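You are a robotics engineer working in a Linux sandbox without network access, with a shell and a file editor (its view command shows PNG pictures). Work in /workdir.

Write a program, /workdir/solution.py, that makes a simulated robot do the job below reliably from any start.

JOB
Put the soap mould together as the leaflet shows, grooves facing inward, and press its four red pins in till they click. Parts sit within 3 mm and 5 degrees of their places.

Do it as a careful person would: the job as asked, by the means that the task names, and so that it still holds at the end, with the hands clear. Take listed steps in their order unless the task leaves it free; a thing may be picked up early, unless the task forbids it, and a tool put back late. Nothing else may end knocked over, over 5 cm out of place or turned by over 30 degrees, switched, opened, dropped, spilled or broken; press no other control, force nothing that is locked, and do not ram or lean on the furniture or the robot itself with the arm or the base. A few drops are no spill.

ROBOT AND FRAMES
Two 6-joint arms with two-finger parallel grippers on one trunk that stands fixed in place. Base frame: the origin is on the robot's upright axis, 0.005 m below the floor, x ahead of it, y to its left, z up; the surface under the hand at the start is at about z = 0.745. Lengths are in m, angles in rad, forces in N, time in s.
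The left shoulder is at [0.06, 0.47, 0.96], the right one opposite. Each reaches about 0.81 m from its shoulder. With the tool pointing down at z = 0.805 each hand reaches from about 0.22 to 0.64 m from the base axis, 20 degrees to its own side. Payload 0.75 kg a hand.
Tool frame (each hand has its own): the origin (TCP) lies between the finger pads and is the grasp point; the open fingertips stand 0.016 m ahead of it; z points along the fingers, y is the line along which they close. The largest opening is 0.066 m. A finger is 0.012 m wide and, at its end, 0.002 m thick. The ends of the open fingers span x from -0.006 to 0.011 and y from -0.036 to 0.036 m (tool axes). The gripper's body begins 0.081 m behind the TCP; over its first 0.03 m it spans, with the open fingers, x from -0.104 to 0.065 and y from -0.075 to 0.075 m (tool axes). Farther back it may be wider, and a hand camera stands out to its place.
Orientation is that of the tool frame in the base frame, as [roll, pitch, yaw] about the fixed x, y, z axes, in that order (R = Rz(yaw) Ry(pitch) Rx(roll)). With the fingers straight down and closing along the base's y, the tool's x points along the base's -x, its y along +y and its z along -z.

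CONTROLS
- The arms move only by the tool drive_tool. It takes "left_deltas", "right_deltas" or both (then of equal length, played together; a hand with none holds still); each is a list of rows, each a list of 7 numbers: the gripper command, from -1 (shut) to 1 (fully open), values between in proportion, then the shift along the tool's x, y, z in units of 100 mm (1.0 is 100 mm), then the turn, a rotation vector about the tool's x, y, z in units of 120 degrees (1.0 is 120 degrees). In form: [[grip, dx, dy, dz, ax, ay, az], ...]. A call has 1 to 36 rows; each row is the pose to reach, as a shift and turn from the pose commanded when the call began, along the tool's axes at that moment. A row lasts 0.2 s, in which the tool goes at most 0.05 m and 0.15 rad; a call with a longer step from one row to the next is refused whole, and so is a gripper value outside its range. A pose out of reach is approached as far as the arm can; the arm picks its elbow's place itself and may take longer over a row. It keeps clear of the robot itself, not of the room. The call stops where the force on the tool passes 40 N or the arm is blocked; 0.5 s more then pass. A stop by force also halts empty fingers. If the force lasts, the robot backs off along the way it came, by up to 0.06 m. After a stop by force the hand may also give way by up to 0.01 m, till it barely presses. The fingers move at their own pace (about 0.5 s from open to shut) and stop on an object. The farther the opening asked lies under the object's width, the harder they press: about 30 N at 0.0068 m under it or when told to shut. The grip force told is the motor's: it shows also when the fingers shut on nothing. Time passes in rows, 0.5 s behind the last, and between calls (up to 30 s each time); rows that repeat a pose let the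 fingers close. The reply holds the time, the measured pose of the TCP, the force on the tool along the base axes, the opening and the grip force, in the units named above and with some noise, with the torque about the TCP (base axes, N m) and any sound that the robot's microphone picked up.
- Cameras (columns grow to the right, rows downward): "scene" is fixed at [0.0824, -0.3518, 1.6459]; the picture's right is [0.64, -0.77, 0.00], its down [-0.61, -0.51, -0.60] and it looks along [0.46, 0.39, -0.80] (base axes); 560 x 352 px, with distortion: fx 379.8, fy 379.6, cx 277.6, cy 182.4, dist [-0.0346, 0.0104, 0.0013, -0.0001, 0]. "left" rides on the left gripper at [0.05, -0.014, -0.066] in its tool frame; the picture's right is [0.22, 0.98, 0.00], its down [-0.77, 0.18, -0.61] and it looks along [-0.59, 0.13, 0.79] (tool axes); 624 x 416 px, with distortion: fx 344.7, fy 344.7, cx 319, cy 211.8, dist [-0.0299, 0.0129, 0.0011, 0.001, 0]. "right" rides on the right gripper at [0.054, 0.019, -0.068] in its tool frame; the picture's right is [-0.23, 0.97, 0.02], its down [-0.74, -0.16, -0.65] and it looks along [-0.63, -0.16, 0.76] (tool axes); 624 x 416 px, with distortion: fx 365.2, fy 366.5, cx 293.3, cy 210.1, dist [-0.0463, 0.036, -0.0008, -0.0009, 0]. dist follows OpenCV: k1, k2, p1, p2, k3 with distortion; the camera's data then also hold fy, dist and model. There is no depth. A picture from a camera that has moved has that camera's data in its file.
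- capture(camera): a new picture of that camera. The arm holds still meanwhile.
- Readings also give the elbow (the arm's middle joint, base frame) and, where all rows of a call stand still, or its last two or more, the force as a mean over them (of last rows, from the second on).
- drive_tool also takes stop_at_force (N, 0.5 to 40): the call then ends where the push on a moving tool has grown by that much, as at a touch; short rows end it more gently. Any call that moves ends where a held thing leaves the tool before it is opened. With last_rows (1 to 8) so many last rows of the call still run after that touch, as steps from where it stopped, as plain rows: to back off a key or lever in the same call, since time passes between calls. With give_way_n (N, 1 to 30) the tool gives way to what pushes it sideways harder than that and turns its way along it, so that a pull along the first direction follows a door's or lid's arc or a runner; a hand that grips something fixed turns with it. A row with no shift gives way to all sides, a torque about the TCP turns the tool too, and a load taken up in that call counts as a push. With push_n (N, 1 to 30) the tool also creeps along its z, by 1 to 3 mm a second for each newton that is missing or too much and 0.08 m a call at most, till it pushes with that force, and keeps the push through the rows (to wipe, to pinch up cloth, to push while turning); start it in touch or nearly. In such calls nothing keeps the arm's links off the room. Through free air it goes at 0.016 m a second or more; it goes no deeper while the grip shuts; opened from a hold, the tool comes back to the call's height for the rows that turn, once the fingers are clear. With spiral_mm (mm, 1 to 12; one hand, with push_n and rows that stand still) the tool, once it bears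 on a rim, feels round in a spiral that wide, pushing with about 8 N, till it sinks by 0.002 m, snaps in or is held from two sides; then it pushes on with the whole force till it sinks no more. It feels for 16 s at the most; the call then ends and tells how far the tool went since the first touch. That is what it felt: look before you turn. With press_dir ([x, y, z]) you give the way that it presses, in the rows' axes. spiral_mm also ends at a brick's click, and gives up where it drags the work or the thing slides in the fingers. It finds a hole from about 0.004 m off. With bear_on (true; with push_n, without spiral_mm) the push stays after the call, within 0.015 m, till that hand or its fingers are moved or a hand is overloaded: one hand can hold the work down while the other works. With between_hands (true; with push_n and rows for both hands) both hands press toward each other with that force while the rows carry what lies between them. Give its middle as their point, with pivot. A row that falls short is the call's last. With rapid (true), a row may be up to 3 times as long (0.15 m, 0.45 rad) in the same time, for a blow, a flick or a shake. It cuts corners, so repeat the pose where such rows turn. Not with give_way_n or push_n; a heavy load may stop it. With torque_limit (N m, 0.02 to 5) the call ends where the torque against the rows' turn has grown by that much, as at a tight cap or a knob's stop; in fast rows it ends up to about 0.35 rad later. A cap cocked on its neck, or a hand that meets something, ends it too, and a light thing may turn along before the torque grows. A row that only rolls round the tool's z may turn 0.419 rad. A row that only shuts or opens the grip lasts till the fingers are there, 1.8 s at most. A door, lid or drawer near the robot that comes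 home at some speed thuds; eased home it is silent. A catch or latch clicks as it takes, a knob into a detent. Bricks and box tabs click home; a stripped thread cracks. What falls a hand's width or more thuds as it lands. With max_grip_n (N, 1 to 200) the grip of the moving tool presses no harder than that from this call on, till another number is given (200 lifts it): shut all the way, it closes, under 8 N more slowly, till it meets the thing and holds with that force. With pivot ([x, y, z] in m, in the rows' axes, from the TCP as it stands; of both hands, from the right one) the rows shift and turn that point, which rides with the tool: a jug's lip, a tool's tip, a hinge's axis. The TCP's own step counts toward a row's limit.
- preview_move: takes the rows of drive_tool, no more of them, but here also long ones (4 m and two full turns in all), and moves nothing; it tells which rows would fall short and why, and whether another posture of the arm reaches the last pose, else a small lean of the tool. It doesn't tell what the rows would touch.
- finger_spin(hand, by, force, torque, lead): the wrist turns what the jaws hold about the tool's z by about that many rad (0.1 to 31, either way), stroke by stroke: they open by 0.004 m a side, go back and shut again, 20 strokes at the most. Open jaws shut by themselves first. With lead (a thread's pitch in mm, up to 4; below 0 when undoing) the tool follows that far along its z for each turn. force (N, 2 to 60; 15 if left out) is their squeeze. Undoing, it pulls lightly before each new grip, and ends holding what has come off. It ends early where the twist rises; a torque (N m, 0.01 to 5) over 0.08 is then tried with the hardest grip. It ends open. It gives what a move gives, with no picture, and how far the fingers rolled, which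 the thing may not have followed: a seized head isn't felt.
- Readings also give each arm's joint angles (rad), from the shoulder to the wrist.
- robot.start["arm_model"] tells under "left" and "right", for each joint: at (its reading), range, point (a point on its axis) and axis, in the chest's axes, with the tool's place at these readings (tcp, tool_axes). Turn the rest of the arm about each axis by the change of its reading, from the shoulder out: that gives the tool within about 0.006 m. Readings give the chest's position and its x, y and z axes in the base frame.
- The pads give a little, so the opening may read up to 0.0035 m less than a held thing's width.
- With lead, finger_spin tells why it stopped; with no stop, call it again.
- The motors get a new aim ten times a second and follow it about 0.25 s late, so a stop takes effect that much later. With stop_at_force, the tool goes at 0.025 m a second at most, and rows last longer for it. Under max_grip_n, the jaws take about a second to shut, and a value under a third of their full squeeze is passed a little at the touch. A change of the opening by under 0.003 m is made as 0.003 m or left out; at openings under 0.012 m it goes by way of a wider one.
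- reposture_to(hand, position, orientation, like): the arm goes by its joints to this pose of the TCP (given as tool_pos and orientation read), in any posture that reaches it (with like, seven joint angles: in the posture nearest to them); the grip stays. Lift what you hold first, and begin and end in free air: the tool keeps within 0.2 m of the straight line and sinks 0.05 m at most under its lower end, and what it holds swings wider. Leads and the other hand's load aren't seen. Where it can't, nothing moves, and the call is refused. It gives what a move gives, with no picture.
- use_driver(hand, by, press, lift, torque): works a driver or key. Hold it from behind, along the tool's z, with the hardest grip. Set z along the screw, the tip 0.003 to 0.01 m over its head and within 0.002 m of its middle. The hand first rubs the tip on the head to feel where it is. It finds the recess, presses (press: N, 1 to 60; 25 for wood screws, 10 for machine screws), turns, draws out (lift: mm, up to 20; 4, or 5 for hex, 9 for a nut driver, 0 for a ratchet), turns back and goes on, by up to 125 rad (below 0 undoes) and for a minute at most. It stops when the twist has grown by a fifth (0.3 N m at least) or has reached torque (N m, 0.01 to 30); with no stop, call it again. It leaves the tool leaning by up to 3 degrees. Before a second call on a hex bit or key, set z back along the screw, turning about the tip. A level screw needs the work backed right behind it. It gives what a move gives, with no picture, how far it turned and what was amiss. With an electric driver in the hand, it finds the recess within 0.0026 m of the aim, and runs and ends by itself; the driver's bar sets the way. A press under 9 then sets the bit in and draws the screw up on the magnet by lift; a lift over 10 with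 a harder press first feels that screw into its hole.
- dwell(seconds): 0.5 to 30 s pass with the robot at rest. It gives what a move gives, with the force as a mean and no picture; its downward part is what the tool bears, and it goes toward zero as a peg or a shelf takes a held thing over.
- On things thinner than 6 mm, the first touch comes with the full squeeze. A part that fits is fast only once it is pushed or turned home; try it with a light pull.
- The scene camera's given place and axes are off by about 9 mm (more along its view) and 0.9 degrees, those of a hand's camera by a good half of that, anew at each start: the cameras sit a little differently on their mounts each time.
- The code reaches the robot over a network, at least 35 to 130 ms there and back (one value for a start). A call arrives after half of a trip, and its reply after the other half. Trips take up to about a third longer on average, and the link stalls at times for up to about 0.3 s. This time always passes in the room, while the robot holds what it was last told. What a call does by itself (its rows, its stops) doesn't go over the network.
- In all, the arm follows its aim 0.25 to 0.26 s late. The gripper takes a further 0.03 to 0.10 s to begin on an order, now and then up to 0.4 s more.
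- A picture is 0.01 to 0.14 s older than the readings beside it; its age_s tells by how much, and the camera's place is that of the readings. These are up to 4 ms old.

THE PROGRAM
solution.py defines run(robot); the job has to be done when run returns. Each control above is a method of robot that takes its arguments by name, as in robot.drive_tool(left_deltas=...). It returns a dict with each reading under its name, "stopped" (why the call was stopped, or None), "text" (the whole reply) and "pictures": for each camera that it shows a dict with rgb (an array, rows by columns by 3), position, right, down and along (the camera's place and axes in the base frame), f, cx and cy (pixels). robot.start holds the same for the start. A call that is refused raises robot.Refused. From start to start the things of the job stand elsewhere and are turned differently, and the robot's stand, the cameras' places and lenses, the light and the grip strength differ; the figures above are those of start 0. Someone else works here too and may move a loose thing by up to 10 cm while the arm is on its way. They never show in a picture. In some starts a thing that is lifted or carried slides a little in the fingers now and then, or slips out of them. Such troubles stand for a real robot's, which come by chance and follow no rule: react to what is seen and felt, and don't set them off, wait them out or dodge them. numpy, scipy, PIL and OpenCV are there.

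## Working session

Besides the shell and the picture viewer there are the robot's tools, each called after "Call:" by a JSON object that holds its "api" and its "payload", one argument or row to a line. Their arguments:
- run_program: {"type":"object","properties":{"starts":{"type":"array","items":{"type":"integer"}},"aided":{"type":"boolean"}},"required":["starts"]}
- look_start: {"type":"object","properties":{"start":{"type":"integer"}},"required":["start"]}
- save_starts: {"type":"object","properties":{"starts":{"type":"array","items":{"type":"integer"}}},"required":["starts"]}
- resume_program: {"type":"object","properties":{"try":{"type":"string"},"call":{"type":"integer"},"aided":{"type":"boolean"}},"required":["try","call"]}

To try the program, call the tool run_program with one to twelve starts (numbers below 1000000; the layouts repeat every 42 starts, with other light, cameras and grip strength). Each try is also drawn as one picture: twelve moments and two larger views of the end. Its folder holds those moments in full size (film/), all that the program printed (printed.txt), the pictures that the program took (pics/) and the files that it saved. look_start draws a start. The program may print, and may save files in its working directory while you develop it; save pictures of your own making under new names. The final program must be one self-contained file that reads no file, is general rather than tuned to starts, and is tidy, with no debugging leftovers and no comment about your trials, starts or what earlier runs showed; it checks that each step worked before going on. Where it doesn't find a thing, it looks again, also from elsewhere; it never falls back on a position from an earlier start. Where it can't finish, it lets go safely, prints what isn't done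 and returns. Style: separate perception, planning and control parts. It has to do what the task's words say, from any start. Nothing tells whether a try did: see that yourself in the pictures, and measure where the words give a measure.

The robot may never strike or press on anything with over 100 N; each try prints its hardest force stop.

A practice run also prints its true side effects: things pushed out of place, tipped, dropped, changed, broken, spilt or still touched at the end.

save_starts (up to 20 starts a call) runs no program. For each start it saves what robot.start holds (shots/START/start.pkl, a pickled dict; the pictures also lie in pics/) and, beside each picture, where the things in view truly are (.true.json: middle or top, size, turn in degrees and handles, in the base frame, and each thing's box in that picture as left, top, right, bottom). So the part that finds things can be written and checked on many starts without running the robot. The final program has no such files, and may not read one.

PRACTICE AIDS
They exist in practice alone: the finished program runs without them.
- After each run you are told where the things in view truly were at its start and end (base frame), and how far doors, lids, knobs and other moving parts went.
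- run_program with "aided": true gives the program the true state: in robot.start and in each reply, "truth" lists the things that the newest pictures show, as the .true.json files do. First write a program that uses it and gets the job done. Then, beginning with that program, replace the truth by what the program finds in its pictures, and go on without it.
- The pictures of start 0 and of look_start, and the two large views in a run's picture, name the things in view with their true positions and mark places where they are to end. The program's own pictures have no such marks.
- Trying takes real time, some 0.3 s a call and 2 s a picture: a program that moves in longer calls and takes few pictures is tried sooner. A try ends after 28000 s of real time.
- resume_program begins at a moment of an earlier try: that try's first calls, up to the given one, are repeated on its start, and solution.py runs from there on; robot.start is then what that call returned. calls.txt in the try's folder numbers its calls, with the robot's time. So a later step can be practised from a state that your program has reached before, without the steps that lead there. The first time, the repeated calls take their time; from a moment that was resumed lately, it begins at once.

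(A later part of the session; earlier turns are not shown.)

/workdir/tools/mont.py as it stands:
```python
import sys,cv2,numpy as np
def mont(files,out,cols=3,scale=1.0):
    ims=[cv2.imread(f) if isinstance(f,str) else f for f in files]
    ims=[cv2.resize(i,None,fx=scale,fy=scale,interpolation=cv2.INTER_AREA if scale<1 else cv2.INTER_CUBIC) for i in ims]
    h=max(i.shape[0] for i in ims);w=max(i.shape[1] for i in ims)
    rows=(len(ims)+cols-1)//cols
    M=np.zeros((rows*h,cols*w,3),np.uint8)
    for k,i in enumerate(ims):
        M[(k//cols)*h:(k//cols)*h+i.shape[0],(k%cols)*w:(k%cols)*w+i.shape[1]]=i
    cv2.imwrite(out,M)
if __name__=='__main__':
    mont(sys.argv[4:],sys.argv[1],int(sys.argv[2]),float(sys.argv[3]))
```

```bash
cd /workdir && cat src/d_*.py
```

```text
# ==================================================================================================
# Perception: fitting the models' edges to pictures
# ==================================================================================================

# Log colour to brightness, red against green, and yellow against blue.
OPPONENT = np.array([[1 / 3, 1 / 3, 1 / 3], [1.2, -1.2, 0], [0.5, 0.5, -1]], np.float32)
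# Passes of a fit: how many pixels to search across each edge, and the shrinking match widths.
FINE = ((5, (2, 1.5, 1)), (3, (1, 0.8, 0.8)))
WIDE = ((12, (6, 5, 4, 3, 2)),) + FINE
CAMERA_SLACK = (0.6 * MM, 0.002)  # how far a calibrated camera may be from where it is reckoned

# How materials look: where each of the three tones, taken against the mat, fades in and out.
LOOKS = {"mat": ((-1.0, -0.6, 0.4, 0.7), (-9, -8, -0.16, -0.08), (-0.25, -0.15, 0.15, 0.3)),
         "wall": ((-0.4, 0.5, 8, 9), (-0.1, 0.0, 0.65, 0.85), (0.12, 0.25, 8, 9)),
         "white": ((-0.2, 0.7, 8, 9), (-0.2, -0.1, 0.12, 0.22), (-0.2, -0.1, 0.12, 0.22)),
         "blue": ((-0.8, 0.5, 8, 9), (-9, -8, -0.15, -0.05), (-9, -8, -0.17, -0.08)),
         "block": ((-9, -8, 0.6, 0.9), (0.0, 0.1, 0.65, 0.85), (-0.1, 0.05, 0.6, 0.8)),
         "red": ((-1.6, -1.0, 8, 9), (0.55, 0.85, 8, 9), (-9, -8, 1.5, 2.0))}


def tone(rgb):
    return np.log(np.asarray(rgb, np.float32) + 12) @ OPPONENT.T


TONES = tone(list(COLOURS.values()))


def is_white(tones):
    return length(tones[..., 1:] - TONES[MATERIAL["white"], 1:]) < 0.01


def spread(position, angle):
    """Covariance of a twist that is equally unsure in all directions."""
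    return np.diag([position ** 2] * 3 + [angle ** 2] * 3)


def flat_spread(position, yaw, height=0.05 * MM, tilt=1e-4):
    """Covariance of the twist of a thing that stands on a level surface."""
    return np.diag(np.square([position, position, height, tilt, tilt, yaw]))


def camera_pose(picture):
    axes = np.array([picture["right"], picture["down"], picture["along"]]).T
    return frame(Rotation.from_matrix(axes).as_matrix(), picture["position"])


class View:
    """A picture with its camera's pose and a mask of where the robot hides the table."""

    def __init__(self, picture, arms, arm=None):
        self.rgb = np.ascontiguousarray(picture["rgb"], np.uint8)
        self.focal = np.array([picture["f"], picture.get("fy", picture["f"])])
        self.centre = np.array([picture["cx"], picture["cy"]])
        self.distortion = np.array(picture.get("dist", np.zeros(5)))
        self.arm, self.reckoned = arm, camera_pose(picture)
        self.postures = {each: (each.joints, each.opening) for each in arms}
        self.reckon()

    @property
    def joints(self):
        return self.postures[self.arm][0]

    def reckon(self):
        """Works out the camera's pose and the mask from the arms' present calibration."""
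        self.pose = self.reckoned = self.arm.camera(self.joints) if self.arm else self.reckoned
        self.hidden = np.zeros(self.rgb.shape[:2], np.uint8)
        for arm, posture in self.postures.items():
            self.hide(arm, *posture)
        self.hidden = cv2.dilate(self.hidden, np.ones((7, 7), np.uint8))
        self.hidden[:2] = self.hidden[-2:] = self.hidden[:, :2] = self.hidden[:, -2:] = 1

    def hide(self, arm, joints, opening):
        tool, heights = arm.tool(joints), np.linspace(FINGER[0, 0], FINGER[-1, 0], 16)
        for finger in finger_points(opening, heights):
            pixels, depth = self.project(apply(tool, finger).reshape(4, -1, 3))
            for k in range(len(heights) - 1):
                corners = pixels[:, k:k + 2][depth[:, k:k + 2] > 0.004]
                if len(corners) > 2:
                    hull = cv2.convexHull(np.round(corners).astype(np.int32))
                    cv2.fillConvexPoly(self.hidden, hull, 1)
                    cv2.polylines(self.hidden, [hull], True, 1, 7 if arm is self.arm else 1)
        if arm is not self.arm:
            centres, radii = arm.balls(joints, opening)
            body = apply(inverse(tool), centres)[:, 2] < -0.065
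            for pixel, depth, radius in zip(*self.project(centres[body]), radii[body]):
                if depth > radius:
                    size = 1.1 * radius * self.focal[0] / depth
                    cv2.circle(self.hidden, (int(pixel[0]), int(pixel[1])), int(size), 1, -1)

    def pixels(self, local):
        """Where points given in the camera's frame fall in the picture."""
        depth = np.maximum(local[..., 2], 1e-3)
        x, y = local[..., 0] / depth, local[..., 1] / depth
        k1, k2, p1, p2, k3 = self.distortion
        r = np.minimum(x * x + y * y, 1.8)
        gain, near = 1 + r * (k1 + r * (k2 + r * k3)), r < 1.8
        bent = np.stack([x * gain + near * (2 * p1 * x * y + p2 * (r + 2 * x * x)),
                         y * gain + near * (p1 * (r + 2 * y * y) + 2 * p2 * x * y)], -1)
        return bent * self.focal + self.centre

    def project(self, points):
        local = (points - self.pose[:3, 3]) @ self.pose[:3, :3]
        return self.pixels(local), local[..., 2]

    def shows(self, pixels):
        rows, columns = self.hidden.shape
        u = np.clip(pixels[..., 0] + 0.5, 0, columns - 1).astype(int)
        v = np.clip(pixels[..., 1] + 0.5, 0, rows - 1).astype(int)
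        return self.hidden[v, u] == 0

    def cover(self, parts):
        """A mask of where some parts lie in the picture."""
        mask = np.zeros(self.hidden.shape, np.float32)
        for pixels, depth in (self.project(part.corners) for part in parts):
            if depth.min() > 0.02:
                cv2.fillConvexPoly(mask, cv2.convexHull(np.int32(pixels)), 1)
        return mask

    def colours(self, pixels):
        return cv2.remap(self.rgb, pixels.astype(np.float32), None, cv2.INTER_LINEAR,
                         borderMode=cv2.BORDER_REPLICATE).astype(np.float32)

    def likeness(self, material):
        """How much each pixel looks like a material, from 0 to 1."""
        tones = tone(cv2.GaussianBlur(self.rgb, (0, 0), 2 if material == "mat" else 0.6))
        tint = self.arm.tint if self.arm else 0
        tones[..., 1] -= tint / 2  # as likely the camera's as the mat's own
        pallor = max(tint / 2 - 0.02, 0)
        green = tones[::4, ::4][(tones[::4, ::4, 1] < pallor - 0.1) & (self.hidden[::4, ::4] == 0)]
        tones -= (np.median(green, 0) if len(green) > 200 else TONES[MATERIAL["mat"]]) * [1, 0, 0.6]
        tones[..., 1] -= pallor * (material == "mat")
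        tones[self.rgb[..., 0] > 244, 1:] += 0.13 * (material == "wall")  # overexposed wood looks pale
        fades = [np.interp(tones[..., k], bounds, (0, 1, 1, 0)) for k, bounds in enumerate(LOOKS[material])]
        return np.prod(fades, 0, np.float32)


def cast_rays(eye, rays, parts):
    """How far each ray goes till it meets a part, and the tone expected there."""
    reach, tones = np.full(len(rays), np.inf), np.tile(TONES[MATERIAL["mat"]], (len(rays), 1))
    for part in parts:
        shape, axes = part.shape, part.pose[:3, :3]
        origin, local = (eye - part.pose[:3, 3]) @ axes / part.scale, rays @ axes / part.scale + 1e-12
        near = np.nonzero(box_entry(origin, local, shape.low, shape.high)[0] < reach)[0]
        if not len(near):
            continue
        entry, by_axis = box_entry(origin, local[near, None], shape.boxes[:, 0], shape.boxes[:, 1])
        first = np.nonzero(entry.min(1) < reach[near])[0]
        box, hit = entry[first].argmin(1), near[first]
        reach[hit], axis = entry[first, box], by_axis[first, box].argmax(1)
        level = origin[axis] + local[hit, axis] * reach[hit]
        recessed = (level > shape.low[axis] + 1e-4) & (level < shape.high[axis] - 1e-4)
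        tones[hit] = TONES[shape.materials[box]]
        tones[hit, 0] -= (np.abs(axes[2, axis]) < 0.5) * (0.5 + 0.35 * recessed)
    return reach, tones


class Trace:
    """A part's visible edge samples in one view, with the picture's edges found across them."""

    def __init__(self, view, part, scene, radius):
        self.view, self.part, self.radius = view, part, radius
        eye = view.pose[:3, 3]
        blockers = [p for p in scene if p is not part] + ([] if part.kind == "pin" else [part])
        rows = part.shape.outline(apply(inverse(part.pose), eye) / part.scale)
        points = apply(part.pose, rows[:, :3] * part.scale)
        pixels, depth = view.project(points)
        tangents, rays = rows[:, 3:6] @ part.pose[:3, :3].T, unit(points - eye)
        across = np.cross(tangents, rays)
        keep = np.nonzero(view.shows(pixels) & (depth > 0.02) & (length(across) > 0.25))[0]
        if len(keep):
            keep = keep[cast_rays(eye, rays[keep], blockers)[0] > length(points[keep] - eye) - 0.6 * MM]
        self.count = len(keep)
        if not self.count:
            return
        rows, points, rays, across = rows[keep], points[keep], rays[keep], across[keep]
        aside = unit(across) * 1.5 / view.focal[0]
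        left, right = np.split(cast_rays(eye, np.r_[rays + aside, rays - aside], blockers)[1], 2)
        paint = rows[:, 7].astype(int)
        left[paint != UNPAINTED] = TONES[paint[paint != UNPAINTED]]
        self.local, self.origin = rows[:, :3], pixels[keep]
        self.weight = rows[:, 6] * length(across) * (length(left - right) > 0.05)
        self.weight[is_white(left) & is_white(right)] *= 0.5
        along = unit(view.project(points + 1e-4 * tangents[keep])[0] - self.origin)
        coarseness = np.maximum(part.shape.softness * view.focal[0] / depth[keep, None], 1)
        self.normal = along[:, ::-1] * [1, -1] / coarseness
        self.find_edges(along * coarseness, left[:, None], right[:, None])

    def find_edges(self, along, left, right):
        """Rates colour steps across each sample by how well they agree with the expected step."""
        steps = span(self.radius + 2, 0.5)
        line = self.origin[:, None] + along[:, None, ::-1] * [1, -1] * steps[:, None]
        profile = sum(self.view.colours(line + k * along[:, None]) for k in (-0.8, 0, 0.8)) / 3
        after, before = (profile[:, 4:] + profile[:, 3:-1]) / 2, (profile[:, :-4] + profile[:, 1:-3]) / 2
        change = (2 * (after - before) / (after + before + 24)) @ OPPONENT.T
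        size = length(change) + 1e-6
        expected, least = left - right, 0.0
        if self.part.kind == "pin":  # it is glossy, and may show against anything
            expected, least = (left - tone(before)) * [0.25, 1, 1], 0.25
        agreement = np.clip(((change * unit(expected)).sum(2) / size - 0.1) / 0.6, least, 1)
        response = agreement * size ** 2 / (size ** 2 + 0.01) * self.view.shows(line[:, 2:-2])
        self.response = response[:, 1:-1]
        slope = length(after - before)
        a, b, c = slope[:, :-2], slope[:, 1:-1], slope[:, 2:]
        peak = (b > a) & (b >= c)
        place = np.where(peak, steps[3:-3] + 0.25 * (a - c) / np.minimum(a - 2 * b + c, -1e-6), 999)
        best = np.argsort(-self.response * peak, axis=1)[:, :4]
        self.strength = np.take_along_axis(self.response * peak, best, 1)
        self.place = np.take_along_axis(place, best, 1)

    def match(self, width):
        """Pairs each sample with an edge; gives the misses in pixels and how much each counts."""
        view = self.view
        self.points = apply(self.part.pose, self.local * self.part.scale)
        pixels, depth = view.project(self.points)
        misses = ((pixels - self.origin) * self.normal).sum(1)[:, None] - self.place
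        belief = self.strength * np.exp(-0.5 * np.minimum((misses / width) ** 2, 60))
        best = np.arange(self.count), belief.argmax(1)
        slant = (self.points - view.pose[:3, 3]) @ view.pose[:3, :2] / depth[:, None]
        pull = np.c_[self.normal, -(self.normal * slant).sum(1)] * (view.focal[0] / depth)[:, None]
        self.pull = pull @ view.pose[:3, :3].T
        return misses[best], self.weight * belief[best] ** 2 / (belief.sum(1) + 0.05)

    def slopes(self, pivot):
        """How the last misses change when the part moves by a twist about the pivot."""
        return np.c_[self.pull, np.cross(self.points - pivot, self.pull)]


def trace_all(views, parts, scene, radius):
    traces = (Trace(view, part, scene, radius) for view in views for part in parts)
    return [trace for trace in traces if trace.count]


@dataclass
class Fit:
    """How well the pictures bear out a fit."""
    traces: list
    information: np.ndarray  # from the pictures alone, on the twists of the groups, then the views

    def evidence(self, *parts, width=1.0):
        """The weight of the edge samples that were found, and of all that should show."""
        traces = [t for t in self.traces if not parts or t.part in parts]
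        return sum(t.match(width)[1].sum() for t in traces), sum(t.weight.sum() for t in traces)

    def quality(self, *parts):
        found, expected = self.evidence(*parts)
        return found / (expected + 15)


def fit(views, scene, groups=(), fixed=(), passes=FINE, slack=CAMERA_SLACK):
    """Adjusts the views' poses and those of some groups of parts until the edges agree.

    A group is a list of parts that move as one, with the covariance of its first part's twist.
    The fixed parts only serve to place the cameras; the scene's parts may hide others.
    """
    slot = {part: k for k, (parts, _) in enumerate(groups) for part in parts}
    movers = [parts[0] for parts, _ in groups] + list(views)
    homes = [parts[0].pose for parts, _ in groups] + [view.reckoned for view in views]
    priors = np.linalg.inv([covariance for _, covariance in groups] + [spread(*slack)] * len(views))
    blocks = np.arange(6 * len(movers)).reshape(-1, 6)
    for radius, widths in passes:
        traces = trace_all(views, [*slot, *fixed], scene, radius)
        for width in widths:
            normal, push = np.zeros((blocks.size, blocks.size)), np.zeros(blocks.size)
            for trace in traces:
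                miss, weight = trace.match(width)
                slopes, block = -trace.slopes(trace.view.pose[:3, 3]), blocks[movers.index(trace.view)]
                if trace.part in slot:
                    k = slot[trace.part]
                    slopes = np.c_[slopes, trace.slopes(movers[k].pose[:3, 3])]
                    block = np.r_[block, blocks[k]]
                weighted = slopes.T * weight / width ** 2
                normal[np.ix_(block, block)] += weighted @ slopes
                push[block] -= weighted @ miss
            information = normal.copy()
            strays = offset(np.array([mover.pose for mover in movers]), np.array(homes))
            for block, prior, stray in zip(blocks, priors, strays):
                normal[np.ix_(block, block)] += prior
                push[block] -= prior @ stray
            twists = np.linalg.solve(normal, push).reshape(-1, 6)
            for (parts, _), twist in zip(groups, twists):
                move_together(parts, nudge(parts[0].pose, twist))
            for view, twist in zip(views, twists[len(groups):]):
                view.pose = nudge(view.pose, twist)
    return Fit(traces, information)


def move_together(parts, pose):
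    """Gives the first part this pose, and carries the others along."""
    motion = pose @ inverse(parts[0].pose)
    for part in parts[1:]:
        part.pose = motion @ part.pose
    parts[0].pose = pose


def best_twist(views, parts, scene, twists, pivot, radius, blur=2):
    """Of many small twists of some parts about a pivot, the one that lays most edges on edges."""
    traces = trace_all(views, parts, scene, radius)
    if not traces:
        return np.zeros(6)
    for trace in traces:
        trace.match(1.0)
    slopes = np.concatenate([trace.slopes(pivot) for trace in traces])
    response = np.concatenate([trace.response * trace.weight[:, None] for trace in traces])
    stride = 1 + len(slopes) * len(twists) // 4_000_000
    slopes, response = slopes[::stride], response[::stride].astype(np.float32)
    response = cv2.GaussianBlur(cv2.dilate(response, np.ones((1, 2 * blur + 1))), (4 * blur + 1, 1), blur)
    response[:, [0, -1]] = 0
    column = np.clip(2 * (twists @ slopes.T + radius) + 0.5, 0, response.shape[1] - 1).astype(np.int16)
    modesty = 1 - 0.08 * length(twists / (np.abs(twists).max(0) + 1e-3))
    return twists[(response[np.arange(len(slopes)), column].sum(1) * modesty).argmax()]
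```

```bash
cd /workdir && cat src/f_*.py; cat dev/tipshow.py; cat tmp/t5.py
```

```text
# ==================================================================================================
# Perception: keeping track of the loose parts, the mould and the hands' loads
# ==================================================================================================

POOR, FAIR, GOOD = 0.3, 0.36, 0.45  # qualities of a fit


def hold_basis(tool, part):
    """Turns twists about the fingertips, along the tool's axes, into twists of a held part."""
    axes, lever = tool[:3, :3], part.pose[:3, 3] - apply(tool, [0, 0, 0.01])
    return np.block([[axes, np.cross(axes.T, lever).T], [np.zeros((3, 3)), axes]])


def hold_spread(tool, part, looseness=1.0):
    """How unsure a held part's pose is: mostly along the pads, and a little by the arm's readings."""
    basis = hold_basis(tool, part) * looseness * [0.003, 0.0005, 0.003, 0.02, 0.06, 0.012]
    return basis @ basis.T + spread(0.3 * MM, 0.0015)


def pad_twists(tool, part, along, deep, pitch):
    """Twists of a part between the pads: all combinations of some steps along x and z and round y."""
    return grid(along, [0], deep, [0], pitch, [0]) @ hold_basis(tool, part).T


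def slide_along(views, bench, part, covariance):
    """Moves a bar to where it fits best along its length, which its long edges alone don't tell."""
    pose, finds = part.pose, []
    twists = np.outer(span(0.009, 0.001), np.r_[pose[:3, 0], 0, 0, 0])
    for slide in span(0.045, 0.015):
        part.pose = pose @ shift(slide)
        quality = try_pose(views, [part], bench.parts, covariance, twists)
        finds.append((quality - abs(slide) - 0.04 * bool(slide), part.pose))
    part.pose = max(finds, key=lambda find: find[0])[1]
    note("  slide", np.array([q for q, _ in finds]) * 100, length(part.pose[:3, 3] - pose[:3, 3]) / MM)  #DBG


def find_load(views, bench, arm, carried=False):
    """Searches for how the load lies between the fingers, first where it was, then ever more widely."""
    part, tool = arm.load, arm.tool()

    def attempt(x, z, pitch):
        part.pose = tool @ shift(x, 0, z + 0.01) @ turn("y", pitch) @ shift(z=-0.01) @ arm.hold
        twists = pad_twists(tool, part, span(0.007, 0.001), span(0.007, 0.001), span(0.09, 0.01))
        return try_pose(views, [part], bench.parts, hold_spread(tool, part), twists), part.pose

    quality, pose = try_pose(views, [part], bench.parts, hold_spread(tool, part)), part.pose
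    first = quality  #DBG
    slips = grid(span(0.024 * carried, 0.012), span(0.012 * carried, 0.012), span(0.48, 0.16))
    for slip in slips[np.argsort(length(slips * [1, 1, 0.06]))]:
        if quality > GOOD and slip[:2 if part.kind == "pin" else 3].any():  # a pin's head fits at any slant
            continue
        found = attempt(*slip)
        if found[0] > (max(quality, POOR) + 0.06 if slip.any() else quality + 0.04):
            quality, pose = found
    note(" load", first, quality, offset(inverse(tool) @ pose @ inverse(arm.hold), np.eye(4)) * 1e3, arm.opening / MM)  #DBG
    if quality > POOR:
        part.pose = pose
        if carried and part.kind != "pin":
            slide_along(views, bench, part, hold_spread(tool, part))
        arm.hold = inverse(tool) @ part.pose
    part.pose = tool @ arm.hold
    return quality > POOR


def follow(views, bench, parts, reach=0.008):
    """Looks for some resting parts near where they were; leaves them there if the fit is poor."""
    before = parts[0].pose
    lean = slot_lean(parts[0]) * (len(parts) == 1)
    along, across, yaw = span(reach, reach / 6), span(reach, reach / 8), span(6 * reach, reach)
    twists = sliding_twists(before, along, across, yaw, lean)
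    quality = try_pose(views, parts, bench.parts, part_spread(parts[0]), twists)
    note("  follow", parts[0].kind, len(parts), quality, offset(parts[0].pose, before) * 1e3)  #DBG
    if quality < POOR:
        move_together(parts, before)
    return quality > POOR


def belied(views, bench, parts):
    """Whether some parts should show well in the views, but don't."""
    found, expected = Fit(trace_all(views, parts, bench.parts, 4), None).evidence(width=2.0)
    return expected > 40 and found < POOR * expected


def track_part(views, bench, part):
    """Fits a loose part and its neighbours anew; tells whether it is still about where it was."""
    others, before = [other for other in bench.loose if other is not part], part.middle
    for holder in others:
        if holder.kind == "holder" and part.gap_to(holder) < -0.002:
            follow(views, bench, [part] + [other for other in others if other.gap_to(holder) < -0.002])
    for other in others:
        if part.gap_to(other) < 0.04:
            follow(views, bench, [other], 0.003)
    found = follow(views, bench, [part])
    if found and part.kind != "pin":
        slide_along(views, bench, part, part_spread(part))
    keep("part", views, part, bench.parts)  #DBG
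    return found and length(part.middle - before) < 0.02


def find_seated(views, bench, part, least=FAIR):
    """Tells whether a part is at its seat, and finds how it lies there: maybe some way up, or askew."""
    if part.kind == "pin":
        ways = shift(z=np.arange(0, 0.05, 0.008))
    else:
        first, second = grid(*[[0] + [height * MM for height, _ in GATES[part.kind]]] * 2).T
        ways = shift(z=(first + second) / 2) @ turn("y", (first - second) / part.size[0])
    if part.kind == "short wall":  # down in its laps, it may have slid outward with the long walls
        first, second = grid(*[(0, -0.006, -0.012)] * 2)[1:].T
        ways = np.r_[ways, shift(y=(first + second) / 2) @ turn("z", (first - second) / part.size[0])]
    twists = grid(span(0.003, 0.001), span(0.003, 0.001), span(0.004, 0.001), [0], [0], [0])
    views, before, finds = closest_views(views, part, 4) or views, part.pose, []
    covariance = flat_spread(1 * MM, 0.01, 2 * MM, 0.015)
    for part.pose in (before, *bench.seat_pose(part.kind, part.seat) @ ways):
        quality = try_pose(views, [part], bench.parts, covariance, twists)
        finds.append((quality - 0.04 * bool(finds), part.pose))
    quality, part.pose = max(finds, key=lambda find: find[0])
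    note("  seated", part.kind, part.seat, np.array([q for q, _ in finds]) * 100)  #DBG
    if quality < least * (0.58 if part.kind == "long divider" else 1):  # white on white
        part.pose = before
        return False
    fit(views, bench.parts, [([part], covariance)], [other for other in bench.mould if other is not part])
    return True


def review_mould(views, bench):
    """Checks the parts in the mould, and looks for any more in the seats whose turn it is."""
    for part in bench.mould[:0:-1]:
        if find_seated(views, bench, part):
            bench.judge(part)
        elif not part.checked or bench.is_free(part) and belied(views, bench, [part]):
            bench.parts.remove(part)
    for kind, index in bench.open_seats:
        part = Part(kind, bench.seat_pose(kind, index), bench.base.scale, index)
        vacant = all((other.kind, other.seat) != (kind, index) for other in bench.parts)
        if vacant and (kind, index) in bench.due_seats and find_seated(views, bench, part, GOOD):
            doubles = [other for other in bench.parts if other.kind == kind and part.gap_to(other) < 0]
            if all(other in bench.loose for other in doubles):
                bench.parts = [other for other in bench.parts if other not in doubles] + [part]
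                bench.judge(part)


def find_mould(views, bench):
    """Finds the mould anew, wherever it may have been moved; tells whether that worked."""
    mould, rough, finds = bench.mould, find_base(views, bench.table), []
    for pose in [bench.base.pose] + ([rough.pose] if rough else []):
        move_together(mould, pose)
        twists = sliding_twists(pose, span(0.016, 0.002), span(0.016, 0.002), span(0.07, 0.01))
        finds.append((try_pose(views, mould, bench.parts, flat_spread(0.004, 0.02), twists), bench.base.pose))
    quality, pose = max(finds, key=lambda find: find[0])
    move_together(mould, pose)
    note("mould", quality, pose[:3, 3] / MM, yaw_of(pose) / DEG)  #DBG
    return quality > POOR


def catch_up(views, bench, wall):
    """Follows an unpinned wall if it fits clearly better a little way off; gives how unsure its pose is."""
    before, slide = wall.pose, np.r_[wall.pose[:3, 0], 0, 0, 0] * MM
    play = flat_spread(0.3 * MM, 0.003) + np.outer(slide, slide)
    twists = sliding_twists(before, span(0.004, 0.001), span(0.003, 0.0005), span(0.024, 0.004))
    staying, wall.pose = try_pose(views, [wall], bench.parts, play), before
    if try_pose(views, [wall], bench.parts, play, twists) < staying + 0.07:
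        wall.pose = before
    if belied(views, bench, [wall]):
        follow(views, bench, [wall])
    return play


def track_mould(views, bench, arm=None):
    """Fits the mould as a whole, then part by part together with an arm's load."""
    mould, pinned = bench.mould, sum(part.kind == "pin" and part.checked for part in bench.mould) > 1
    before = bench.base.pose  #DBG
    for part in mould[1:]:
        if pinned and part.checked:
            part.pose = bench.seat_pose(part.kind, part.seat)
    if belied(views, bench, mould) and not follow(views, bench, mould):
        raise Setback("the mould is not where it was")
    fit(views, bench.parts, [(mould, flat_spread(0.4 * MM, 0.002))])
    groups = [([arm.load], hold_spread(arm.tool(), arm.load, 0.3))] if arm else []
    for part in mould[1:]:
        if not part.checked:
            groups.append(([part], spread(0.001, 0.01)))
        elif pinned or part.kind == "pin":
            groups.append(([part], flat_spread(0.15 * MM, 0.0015)))
        else:
            groups.append(([part], catch_up(views, bench, part)))
    fit(views, bench.parts, groups, [bench.base])
    note("  mould", offset(bench.base.pose, before)[[0, 1, 5]] * 1e3, *[bench.misses(p)[:2, :2] / MM for p in mould if "wall" in p.kind])  #DBG
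    if arm:
        arm.hold = inverse(arm.tool()) @ arm.load.pose
# tipshow.py run:call ... : zoom on the held pin's tip, raw and with the fit
exec(open('/workdir/dev/load.py').read())
ims=[];Z=3
for a in sys.argv[1:]:
    d,c=a.split(':');views,part,parts=undump(glob.glob(f'runs/{d}/k_{int(c):04d}_*')[0])[:3]
    for v in views:
        u,w=(v.project(apply(part.pose,[0,0,.018]))[0]*Z).astype(int);u=np.clip(u-170,0,624*Z-340);w=np.clip(w-170,0,416*Z-340)
        ims+=[draw(v,p,parts,Z)[w:w+340,u:u+340] for p in ([],parts)]
mont(ims,'/workdir/tmp/a.png',4,1.0)
exec(open('/workdir/dev/load.py').read())
import re
out=[]
for d in sorted(glob.glob('runs/03[68]_*')):
    cur=None
    for l in open(d+'/notes.txt'):
        w=l.split()
        if len(w)<4 or not w[0].isdigit():continue
        if w[2]=='ROUTE':
            cur=None
            if w[4]=='pin' and w[5] in('pick','hand'):g=[x for x in w if re.match(r'a\d',x)][0]+('H' if w[5]=='hand' else '')
            if w[4:6]==['pin','fit']:cur=dict(d=d,g=g,side=w[6],calls=[],caught=0,ok=False);out.append(cur)
        if cur and w[2]=='AT':cur['calls'].append(int(w[0]))
        if cur and w[2]=='CAUGHT':cur['caught']+=1
        if cur and 'snap' in l:cur['ok']=True
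        if cur and w[2]=='load':cur.setdefault('q',[]).append(float(w[4]));cur['op']=float(w[-1])
def hold(c,k):
    v,p,parts=undump(glob.glob(f"{c['d']}/k_{k:04d}_watch*")[0])[:3];v=v[c['side']=='R']
    return inverse(v.arm.tool(v.joints))@p.pose,p.scale
for c in out:
    H=[hold(c,k) for k in (c['calls'][0],c['calls'][-1])]
    c['y']=[apply(h,[[0,0,.061*s],[0,0,0]])[:,1]/MM for h,s in H];c['s']=H[0][1]
    if c['caught']>1 or abs(c['y'][1][1])>2.5:print(c['d'][5:],c['calls'][0],c['g'],c['side'],'caught',c['caught'],c['ok'],'head,tip y',*c['y'],'q',np.round(c['q'][:4],2),'op %.1f'%(c['op']-19.1*c['s']))
print(len(out),np.std([c['y'][1] for c in out],0),np.percentile([c['q'][2] for c in out],[0,5,25,50,75,100]),np.bincount([c['caught'] for c in out]),np.percentile([c['op']-19.1*c['s'] for c in out],[0,5,50,95,100]))
pickle.dump(out,open('tmp/pins.pkl','wb'))
```

```bash
cd /workdir && cat src/j_*.py
```

```text
# ==================================================================================================
# Control: looking, picking and handing over
# ==================================================================================================

PADS = shift(z=0.01)  # where a hand grips, from its TCP
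TIP = (0, 0, FINGERTIP)
HAND_AIM = np.array([2, 1, 2, 55, 100, 40])  # tolerances for an open hand, in mm and mrad
GUIDED_AIM = np.array([0.35, 0.35, 0.9, 40, 25, 10])  # and for work among the parts of the mould


class Skills:
    def __init__(self, driver, bench):
        self.driver, self.bench = driver, bench

    def go(self, arm, posture):
        """Takes an arm to a posture through free air, sending the other one to rest if need be."""
        other = self.bench.other(arm)
        crowded = gap_between(arm.balls(posture, loaded=True), other.balls()) < ELBOW_ROOM
        way = plan_transit(self.bench, arm, posture)
        if (crowded or way is None) and not other.load:
            if (away := plan_transit(self.bench, other, other.rest)) is not None:
                self.driver.transit(other, away)
                way = plan_transit(self.bench, arm, posture)
        if way is None:
            raise Setback(f"the {arm.side} arm finds no free way")
        self.driver.transit(arm, way)

    def stand_by(self, arm, postures, part=None):
        """Takes the free hand to where it can watch a part while the other arm takes some postures."""
        self.driver.jaws[arm] = arm.opening = FULL_OPENING
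        self.go(arm, plan_watch(self.bench, arm, postures, part))
        arm.lookout = arm.camera()[:3, 3]

    def look(self, arm, target, distance, earlier=()):
        self.driver.jaws[arm] = arm.opening = FULL_OPENING
        self.go(arm, plan_look(self.bench, arm, target, distance, earlier))
        return self.driver.capture(arm)

    def reach(self, arm, goal, laxity):
        """Takes the open hand straight to a pose, to within some multiple of the usual tolerances."""
        ran, touching = self.driver.glide(arm, goal, stop_at_force=20), self.driver.push[arm] > 5
        if (touching or not ran) and length(offset(arm.tool(), goal)[:3]) > 0.004:
            raise Setback(f"the {arm.side} hand met something")
        self.driver.hem_in(arm, touching)
        self.driver.settle(arm, PADS, goal @ PADS, laxity * HAND_AIM, tries=3)
        if length(offset(arm.tool() @ PADS, goal @ PADS)[:3]) > 0.008:
            raise Setback(f"the {arm.side} hand fell short")

    def rise(self, arm, height=HOVER):
        """Lifts the hand straight up by a height, or as far as the arm reaches."""
        goals = shift(z=np.linspace(0, height, 13)) @ arm.tool()
        self.driver.glide(arm, goals[np.cumprod(within_reach(arm, goals)).sum() - 1])

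    def grip(self, arm, part, width):
        self.driver.set_jaws(arm, 0, rows=4)
        note(" grip", arm.opening / MM, width / MM, self.driver.reading[f"{arm.side}_gripper_force"])  #DBG
        if not max(width - 0.0055, EMPTY_OPENING) < arm.opening < width + 0.003:
            self.driver.set_jaws(arm, max(width, arm.opening) + 0.012)
            raise Setback(f"the {arm.side} hand missed the {part.kind}")
        arm.load, arm.hold, arm.failures = part, inverse(arm.tool()) @ part.pose, 0

    def release(self, arm, room):
        arm.load = None
        self.driver.set_jaws(arm, min(arm.opening + room, FULL_OPENING), rows=3)
        self.driver.hem_in(arm, False)

    def take(self, arm, part, grasp):
        """Looks at a resting part twice, comes straight down on it and grips it."""
        driver, bench = self.driver, self.bench
        variant = pick_variants(part)[0][pick_costs(bench, arm, part, grasp[None]).argmin()]
        overview = self.look(arm, part.middle, 0.15 + 0.3 * part.size[0])
        if not track_part([overview], bench, part):
            raise Setback(f"the {part.kind} is not where it was")
        hovers = arm.solve(shift(z=HOVER + np.arange(4) * 0.02) @ part.pose @ variant @ grasp.poses)
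        self.go(arm, hovers[np.minimum(bench.clearance(*arm.balls(hovers)), 0.008).argmax()])
        close_up = driver.capture(arm)
        if not track_part([overview, close_up], bench, part) or belied([close_up], bench, [part]):
            raise Setback(f"the {part.kind} has been moved")
        goal = part.pose @ variant @ grasp.poses
        driver.jaws[arm] = pick_openings(bench, part, goal[None], grasp.widths[None])[0][0]
        goal = shift(z=max(bench.table - lowest_tip(goal, driver.jaws[arm]) - 0.5 * MM, 0)) @ goal
        self.reach(arm, shift(z=0.03) @ goal, 1.2)
        self.reach(arm, goal, 0.8)
        self.grip(arm, part, grasp.widths)
        arm.hold = arm.hold @ variant

    def pick(self, arm, part, grasp):
        self.take(arm, part, grasp)
        self.rise(arm, HOVER + 0.01)

    def slide(self, arm, part, grasp, motion):
        """Moves a part along the table without lifting it."""
        self.take(arm, part, grasp)
        try:
            self.driver.glide(arm, shift(z=0.001) @ motion @ arm.tool())
        finally:
            self.release(arm, 0.012)
        self.rise(arm)

    def hand_over(self, giver, grasp):
        driver, bench = self.driver, self.bench
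        taker, part = bench.other(giver), giver.load
        self.go(giver, giver.solve(plan_meeting(bench, giver, grasp) @ inverse(giver.hold)))
        self.stand_by(taker, [giver.joints])
        views = [driver.capture(taker), driver.capture(giver)]
        find_load(views, bench, giver, carried=True)
        self.go(taker, taker.solve(part.pose @ grasp.poses @ shift(z=-HOVER)))
        views.append(driver.capture(taker))
        found = find_load(views, bench, giver)
        keep("hold", views, part, bench.parts)  #DBG
        if not found:
            raise Setback(f"the {part.kind} cannot be made out in the {giver.side} hand")
        goal = part.pose @ grasp.poses
        driver.jaws[taker] = grasp.widths + 0.014
        try:
            self.reach(taker, goal @ shift(z=-0.03), 2)
            self.reach(taker, goal, 0.8)
            self.grip(taker, part, grasp.widths)
            self.release(giver, 0.018)
        finally:
            idle = giver if taker.load else taker
            driver.glide(idle, plan_retreat(bench, idle), LOADED_PACE)

    def put_down(self, arm, goal):
        driver, part = self.driver, arm.load
        self.go(arm, arm.solve(shift(z=HOVER + 0.02) @ goal))
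        for height in (0.02, *np.arange(0.012, -0.011, -0.003)):
            if not driver.glide(arm, shift(z=height) @ goal) or driver.push[arm] > 3:
                break
        self.release(arm, 0.02)
        part.pose = goal @ arm.hold
        self.rise(arm)

    def press_home(self, pin):
        """Bears down on a pin with the shut fingertips, harder and harder till it clicks."""
        driver, bench = self.driver, self.bench
        arm, goal = plan_press(bench, pin)
        edge = apply(inverse(goal), pin.top)
        driver.jaws[arm] = 0
        self.go(arm, arm.solve(shift(z=HOVER) @ goal))
        self.stand_by(bench.other(arm), [arm.joints, arm.solve(goal)], pin)
        self.inspect(pin)
        if pin.checked:
            return
        goal = shift(*pin.top - apply(goal, edge)) @ goal
        self.reach(arm, shift(z=0.006) @ goal, 0.7)
        driver.hem_in(arm)
        clicks, force, home = driver.clicks, 2, pin.top[2] - bench.misses(pin)[0, 2]
        point = apply(arm.tool(), edge)
        while driver.clicks == clicks and force < 36 and point[2] > home - 0.004:
            ran = driver.press(arm, point, np.r_[pin.top[:2], point[2] - 0.002], force)
            before, point = point, apply(arm.tool(), edge)
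            note(" press", force, driver.push[arm], (point - np.r_[pin.top[:2], home]) / MM, np.array(driver.reading[f"{arm.side}_ft_force"]))  #DBG
            sunk = before[2] - point[2]
            force = max(force + 3 * (sunk < 0.0015) - 3 * (sunk > 0.004), 2) if ran else np.inf
        if driver.clicks > clicks and force < 36:  # the catch takes a little short of home
            driver.press(arm, point, np.r_[pin.top[:2], point[2] - 0.002], force)
        pin.checked = driver.clicks > clicks or abs(point[2] - home) < 0.0035
        pin.pose = bench.seat_pose("pin", pin.seat) @ shift(z=0 if pin.checked else max(point[2] - home, 0))
        driver.press(arm, point, point + [0, 0, 0.006], -3)
        self.rise(arm)

    def coax_home(self, wall):
        """Gives a short wall that rests in the notches, or a wall under it, a push so that it drops home."""
        driver, bench = self.driver, self.bench
        arm, touch, opening, part, step = plan_coax(bench, wall)
        contact, back = inverse(part.pose) @ touch, shift(*-STAND_OFF * unit(step))
        wall.pushes += 1
        driver.jaws[arm] = opening
        self.go(arm, arm.solve(shift(z=HOVER) @ back @ touch))
        self.stand_by(bench.other(arm), [arm.joints, arm.solve(touch)], wall)
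        self.inspect(wall)
        if wall.checked:
            return
        touch = part.pose @ contact
        self.reach(arm, shift(z=0.03) @ back @ touch, 1.5)
        self.reach(arm, shift(z=0.002) @ back @ touch, 1)
        goal = shift(*step) @ shift(z=-0.4 * length(step)) @ touch  # sinking, so as not to hold the wall up
        driver.hem_in(arm)
        driver.glide(arm, goal, CREEPING_PACE)
        lag = np.inf
        for _ in range(2):
            point = apply(arm.tool(), TIP)
            left = apply(goal, TIP) - point
            note(" pushed", -left @ unit(step) / MM, -left / MM, np.array(driver.reading[f"{arm.side}_ft_force"]))  #DBG
            gain, lag = lag - left @ unit(step), left @ unit(step)
            if lag < 0.8 * MM or gain < 0.5 * MM:
                break
            driver.inch(arm, point, left, gauge(wall.pose, GUIDED_AIM))
        note(" pushed", (apply(arm.tool(), TIP) - apply(goal, TIP)) @ unit(step) / MM, np.array(driver.reading[f"{arm.side}_ft_force"]))  #DBG
        driver.glide(arm, back @ arm.tool())
        self.rise(arm)
        self.inspect(wall)
        if not wall.checked and wall.pushes % 5 == 0:
            raise Setback("the short wall does not drop home")

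    def inspect(self, part):
        """Measures where a part that has been let go in the mould has come to rest."""
        bench = self.bench
        views = [self.driver.capture(arm) for arm in bench.arms]
        found = find_seated(views, bench, part)
        keep("placed", views, part, bench.parts)  #DBG
        if found:
            track_mould(views, bench)
            bench.judge(part)
        if not found or part.seat is None:
            raise Setback(f"the {part.kind} does not sit in its place")

    def draw_base(self, arm, tool, hook, distance):
        """Hooks the shut fingers behind the liner and draws the base toward the robot."""
        driver, base = self.driver, self.bench.base
        way, fingers = -base.pose[:3, 1], finger_points(0, np.linspace(FINGERTIP, 0, 17)).reshape(-1, 3)
        low = apply(inverse(base.pose) @ tool, fingers) - hook
        slack = low[low[:, 2] < LINER[2] * MM, 1].min()
        driver.jaws[arm] = 0
        self.go(arm, arm.solve(shift(z=HOVER) @ tool))
        self.reach(arm, shift(z=0.01) @ tool, 1.5)
        driver.glide(arm, shift(z=-0.004) @ tool)
        for aim in np.arange(0.004, slack + distance + 0.04, 0.004):
            ran = driver.drag(arm, shift(*aim * way) @ shift(z=-0.008) @ tool)
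            moved = arm.tool()[:3, 3] - tool[:3, 3]
            note(" drag", aim / MM, moved @ base.pose[:3, :3] / MM, np.array(driver.reading[f"{arm.side}_ft_force"]))  #DBG
            if not ran or moved @ way > slack + distance - 0.003:
                break
        base.pose = drawn(base, hook, moved @ way - slack)
        self.rise(arm)


# ==================================================================================================
# Control: setting a part into its seat while the other hand's camera watches
# ==================================================================================================

OVER, UNDER = 0.0022, 0.0028  # how far over a gate a part is centred, and how far under it is then sent
STEP_DOWN = 0.005  # so little that a part which is caught bears only a few newtons
FLOOR, LEDGE = (0.0, "base"), (LAP, "long wall")  # the seat and the notches' floor, taken as gates
HEAD_START = 0.005  # by which one end of a bar goes in before the other
LODGING = 5  # mm by which a short wall is set toward the robot, so that the notches guide and bear it
AIR_AIM = np.array([2, 2, 2, 15, 8, 3.5])  # tolerances for a bar in free air, in mm and mrad
PIN_AIM = np.array([2, 2, 2, 14, 14, 200])
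SETTING_AIM = np.array([1.3, 1.5, 3.5])  # tolerances for the ends of a long wall as it is let go, in mm


class Fitting:
    """One hand's work of setting its load into a seat.

    The part is turned only in free air; among the other parts it is guided by pure shifts.
    """

    def __init__(self, skills, arm, index):
        self.skills, self.driver, self.bench = skills, skills.driver, skills.bench
        self.arm, self.part, self.index = arm, arm.load, index
        self.gates = GATES[self.part.kind][:1 if self.part.kind == "short wall" else None]
        self.catches = dict.fromkeys([*self.gates, FLOOR, LEDGE], 0)  # how often it was caught at each
        self.seen = False  # whether the part has been made out since it was carried
        self.choose_variant(0)
        self.aim_at(self.gates[0])

    def choose_variant(self, reluctance):
        arm, variants = self.arm, seat_variants(self.part)[0]
        costs = place_costs(self.bench, arm, self.part, self.index, grasp_of(arm), 0.03)[:, 0]
        costs += reluctance * travel(arm.joints, arm.solve(self.seat @ variants @ inverse(arm.hold)))
        if not np.isfinite(costs.min()):
            raise Setback(f"the {self.part.kind} has slid too far in the fingers")
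        self.variant = variants[costs.argmin()]

    def aim_at(self, gate):
        """Aims at a gate: clear of the liner, and elsewhere a little otherwise after each catch."""
        count = self.catches[gate]
        spiral = 0.15 * count * np.array([np.cos(2.4 * count), np.sin(2.4 * count)])
        self.aside = MM * np.array([0, -0.7 - 0.5 * min(count, 4)] if gate[1] == "base" else spiral)
        if self.part.kind == "short wall":
            sideways = -0.6 if gate == LEDGE else 0.35 * (-1) ** count * ((count % 7 + 1) // 2)
            self.aside = MM * np.array([-LODGING * SEATS["short wall"][self.index][1, 0], sideways])
        self.gate, self.level = gate, gate[0] * MM * self.part.scale

    @property
    def seat(self):
        return self.bench.seat_pose(self.part.kind, self.index)

    def goal(self, height, tilt=0.0):
        """Where the part should be with its lower end at a height over the gate."""
        height += self.level + abs(tilt) * CORNER_Y * MM
        berth = self.bench.berth(self.part.kind, self.index, self.gate)
        return berth @ shift(*self.aside, height) @ turn("y", tilt) @ self.variant

    def leads(self):
        """The part's points that are to pass the gate, and their ways to where they are to pass it."""
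        passing = self.seat @ shift(*self.aside, self.level) @ self.variant
        proper, actual = self.bench.crossings(self.part.kind, self.index, self.gate)
        points = apply(self.part.pose @ inverse(passing), proper)
        return points, actual - points

    def heights(self):
        return -self.leads()[1][:, 2]

    def pending(self):
        """Which of these points are not through: still over the gate, or gone down beside it."""
        astray = np.abs(self.leads()[1] @ self.seat[:3, :2]) / MM
        return (self.heights() > -1.2 * MM) | (astray > (8, 2.5 if "divider" in self.part.kind else 8)).any(1)

    def watch(self):
        """Measures the part and the mould anew; tells whether the part was made out."""
        views = [self.driver.capture(arm) for arm in self.bench.arms]
        found = find_load(views, self.bench, self.arm, carried=not self.seen)
        self.seen |= found
        keep("watch", views, self.part, self.bench.parts)  #DBG
        track_mould(views, self.bench, self.arm if found else None)
        note(" AT", self.level / MM, -self.leads()[1] @ self.seat[:3, :3] / MM, "push", self.driver.push[self.arm], "" if found else "BLIND")  #DBG
        keep("watch", views, self.part, self.bench.parts)  #DBG
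        return found

    def approach(self):
        arm, watcher = self.arm, self.bench.other(self.arm)
        heights = OVER, -self.level, HOVER + 0.015 - self.level
        postures = [arm.solve(self.goal(height) @ inverse(arm.hold)) for height in heights]
        self.skills.go(arm, postures[-1])
        self.skills.stand_by(watcher, postures)
        self.watch()
        self.choose_variant(1.0)

    def slant(self):
        """The tilt that sends one end ahead: that which is farther from the hand."""
        if self.part.kind in ("pin", "long wall"):
            return 0.0
        side = -np.copysign(1, (self.variant @ inverse(self.arm.hold) @ PADS)[0, 3])
        return side * HEAD_START / length(np.subtract(*self.leads()[0]))

    def line_up(self):
        """Turns the part to suit its seat while it sinks through free air, the joints' play taken up."""
        arm, driver = self.arm, self.driver
        driver.hem_in(arm, False)
        for laxity in (1, 1.3, 1.8):
            tilt, tolerances = self.slant(), laxity * (PIN_AIM if self.part.kind == "pin" else AIR_AIM)
            for height in (0.036, 0.024):
                driver.glide(arm, self.goal(height, tilt) @ inverse(arm.hold))
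            if not self.watch():
                raise Setback(f"the {self.part.kind} cannot be made out in the {arm.side} hand")
            for height in np.linspace(self.heights().min() - 0.003, 0.008, 5):
                if driver.settle(arm, arm.hold, self.goal(height, self.slant()), tolerances, tries=1):
                    return

    def guide(self, height, leading=slice(None), force=2, trims=4):
        """Shifts the part till its leading points are a height over the gate, or under it, or it bears."""
        def wanted():
            ways = self.leads()[1][leading]
            return np.r_[ways.mean(0)[:2], height + (ways[:, 2].min() if height < 0 else ways[:, 2].max())]

        for extra in range(-int(abs(wanted()[2]) / STEP_DOWN), trims + 1):
            point, way, extra = self.leads()[0][leading].mean(0), wanted(), max(extra, 0)
            centred = length(way[:2]) < (0.4 + 0.06 * extra) * MM
            if way[2] > -1 * MM if height < 0 else centred and abs(way[2]) < 1.5 * MM:
                break
            way[2] = np.clip(way[2] - 0.6 * MM * extra * (height < 0), -STEP_DOWN, 2 * STEP_DOWN)
            engaged = self.gate != self.gates[0] or self.heights().min() + way[2] < 1.5 * MM
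            self.driver.hem_in(self.arm, engaged)
            self.driver.inch(self.arm, point, way, gauge(self.seat, GUIDED_AIM))
            note("  guide", height / MM, -self.leads()[1] @ self.seat[:3, :3] / MM, self.driver.push[self.arm])  #DBG
            lag = self.leads()[0][leading, 2].mean() - point[2] - way[2]
            if lag > 1.5 * MM and self.driver.push[self.arm] > force:
                break

    def thread(self, gate):
        """Takes the part through a gate, its lower end first; tells whether the way down is open."""
        first = gate == self.gates[0]
        self.aim_at(gate)
        for _ in range(4):
            pending, heights = self.pending(), self.heights()
            if not pending.any():
                break
            leading = pending & ((heights < heights[pending].min() + 0.0025) | (gate[1] == "base"))
            if not 0.8 * MM < heights[leading].min() < 0.006:
                self.guide(0.005, leading, trims=0)
                self.watch()
            self.guide(OVER, leading, trims=7)
            for depth in (UNDER, 1.6 * UNDER):  # farther, if it is too near the gate to tell
                self.guide(-min(depth, self.level), leading, force=2 if first and pending.all() else 3.5)
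                self.watch()
                if not -2 * MM < self.heights()[leading].max() < -0.6 * MM:
                    break
            if self.pending()[leading].any():
                note("CAUGHT", self.part.kind, self.index, self.gate[0], leading, self.pending())  #DBG
                self.catches[gate] += 1
                if first and self.pending().all() or abs(self.part.pose[2, 0]) > 0.07:
                    return False
            self.aim_at(gate)
        note("THROUGH", self.part.kind, self.index, self.gate[0], self.pending(), "attempt", self.catches[gate])  #DBG
        return not self.pending().any()

    def go_in(self):
        for attempt in range(7):
            self.line_up()
            if all(self.thread(gate) for gate in self.gates):
                self.set_down()
                if self.part.kind != "long wall" or self.stands_square(1 + attempt / 4):
                    return
            self.aim_at(self.gates[0])
            self.guide(0.005, trims=0)
        raise Setback(f"the {self.part.kind} does not go in")

    def set_down(self):
        if self.part.kind == "pin":  # it would jam if it were held all the way
            return self.guide(0.012 - self.level)
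        if self.part.kind == "short wall":  # it finds its laps best by its own weight
            self.aim_at(LEDGE)
            return self.guide(OVER, trims=1)
        self.aim_at(FLOOR)
        if self.part.kind != "long wall":
            self.aside = np.zeros(2)
            return self.guide(-0.1 * MM, force=5)
        for inward in (0.15 * MM, 0.8 * MM):  # till an end lies against the liner
            self.aside = np.array([0, inward])
            self.guide(0)
            self.watch()
            gaps = self.leads()[1] @ self.seat[:3, 1] - inward
            if gaps.min() < 0 or gaps.max() < 0.8 * MM:
                break

    def stands_square(self, laxity):
        """Whether a long wall that has been set down is near enough its place to be let go."""
        ways = self.leads()[1] @ self.seat[:3, :3] - np.r_[self.aside, 0]
        note(" square", laxity, -ways / MM)  #DBG
        return (np.abs(ways) < laxity * SETTING_AIM * MM).all()

    def let_go(self):
        part = self.part
        self.skills.release(self.arm, 0.026 if part.kind == "long wall" else 0.014)
        part.pose, part.seat = part.pose @ inverse(self.variant), self.index
        self.skills.rise(self.arm)

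    def perform(self):
        self.approach()
        checkpoint(self.skills.job, "over")  #DBG
        try:
            self.go_in()
        except Setback:
            self.aim_at(self.gates[0])
            if not self.pending().any():  # to lift it now could carry other parts along
                self.let_go()
            raise
        self.let_go()
        if self.part.kind != "pin":
            self.driver.set_jaws(self.arm, FULL_OPENING, rows=1)
            self.skills.inspect(self.part)
```

```bash
cd /workdir && export OPENBLAS_NUM_THREADS=1 && cat dev/load.py && grep -n "def try_pose" -A16 src/e_*.py && python dev/tipshow.py 038_start156:517 038_start156:648 038_start146:442
```

```text
import sys,pickle,glob,time,os;sys.path[:0]=['/workdir/dev','/workdir/tools']
from mont import mont
for _f in sorted(glob.glob('/workdir/src/[a-z]_*.py')):exec(compile(open(_f).read(),_f,'exec'))
np.set_printoptions(linewidth=200,suppress=True,precision=2)
import harness
from harness import note,draw,checkpoint,keep,undump,dump,records
harness.G=globals()
NAMES={'long mould wall':'long wall','short mould wall':'short wall','long divider':'long divider','short divider':'short divider','locking pin':'pin','pin block':'block','divider holder':'holder','mould base':'base','soap mould leaflet':'leaflet'}
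SHAPES["guard"]=Shape().add_solid((1000,200,260),"white")
def truth_of(d,upto=1e9):
    T={}
    for c,n,kw,r in records(d):
        if c>upto:break
        for t in r.get('truth') or []:
            if not any(k[0]==t['name'] and length(np.subtract(k[1],t['centre']))<.004 for k in T):T[(t['name'],tuple(t['centre']))]=t
    return list(T.values())
def true_parts(d,base):
    T=truth_of(d);b=[t for t in T if t['name']=='mould base'][0]
    f=lambda t:shift(*t['centre'][:2],t['foot_top_z'][0])@turn('z',t['yaw']*DEG)
    M=base.pose@inverse(f(b));out=[]
    for t in T:
        p=Part(NAMES[t['name']],M@f(t),base.scale);p.t=t;p.c=apply(M,t['centre']);out.append(p)
    return out
def surveys():
    for f in sorted(glob.glob('/workdir/runs/0*_*/ck_*survey.pkl')):
        j=undump(f)
        if len(j.cal)>10:yield os.path.dirname(f),j
class Friction:pass
Part.checked=False
def plan_pic(j,views,area=None,step=0.001,parts=None):
    b=j.bench;area=WORKSPACE if area is None else area
    top=TopView(b.table+0.015,step,area);im=np.uint8(top.blend(views,lambda v:v.rgb.astype(np.float32)))[:,:,::-1].copy()
    for p in parts or b.parts:
        for box in (p.shape.boxes if p.kind=='pin' else [(p.shape.low,p.shape.high)]):
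            c=apply(p.pose,grid(*zip(*box))*p.scale)[:,:2]
            cv2.polylines(im,[cv2.convexHull(np.int32((c-area[0])/step))],True,(255,0,255))
    return np.ascontiguousarray(im.swapaxes(0,1)[::-1,::-1])
Bench.setbacks=0;Bench.dice=np.random.default_rng(0)
def quiet():globals()['note']=lambda *a:0
Bench.fence=np.array([0.2,-0.98,0]),0.62
Arm.failures=0
Bench.homes={}
Part.pushes=0
Arm.tint=0
Part.askew=False
Arm.lookout=np.zeros(3)
209:def try_pose(views, parts, scene, covariance, twists=None):
210-    """Fits a guess at the pose of some parts, leaving the views as they are; gives its quality."""
211-    poses, pose = [view.pose for view in views], parts[0].pose
212-    if twists is not None:
213-        move_together(parts, nudge(pose, best_twist(views, parts, scene, twists, pose[:3, 3], 24)))
214-    quality = fit(views, scene, [(parts, covariance)]).quality()
215-    for view, pose in zip(views, poses):
216-        view.pose = pose
217-    return quality
218-
219-
220-def sliding_twists(pose, along, across, yaw, lean=0.0):
221-    """All combinations of some steps along a pose, across it, round it and about a divider's top edge."""
222-    steps = grid(along, across, [0], span(lean, 0.05), [0], yaw)
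223-    steps[:, 1] += steps[:, 3] * DIVIDER_HEIGHT * MM
224-    return apply(turn("z", yaw_of(pose)), steps.reshape(-1, 3)).reshape(-1, 6)
225-
```

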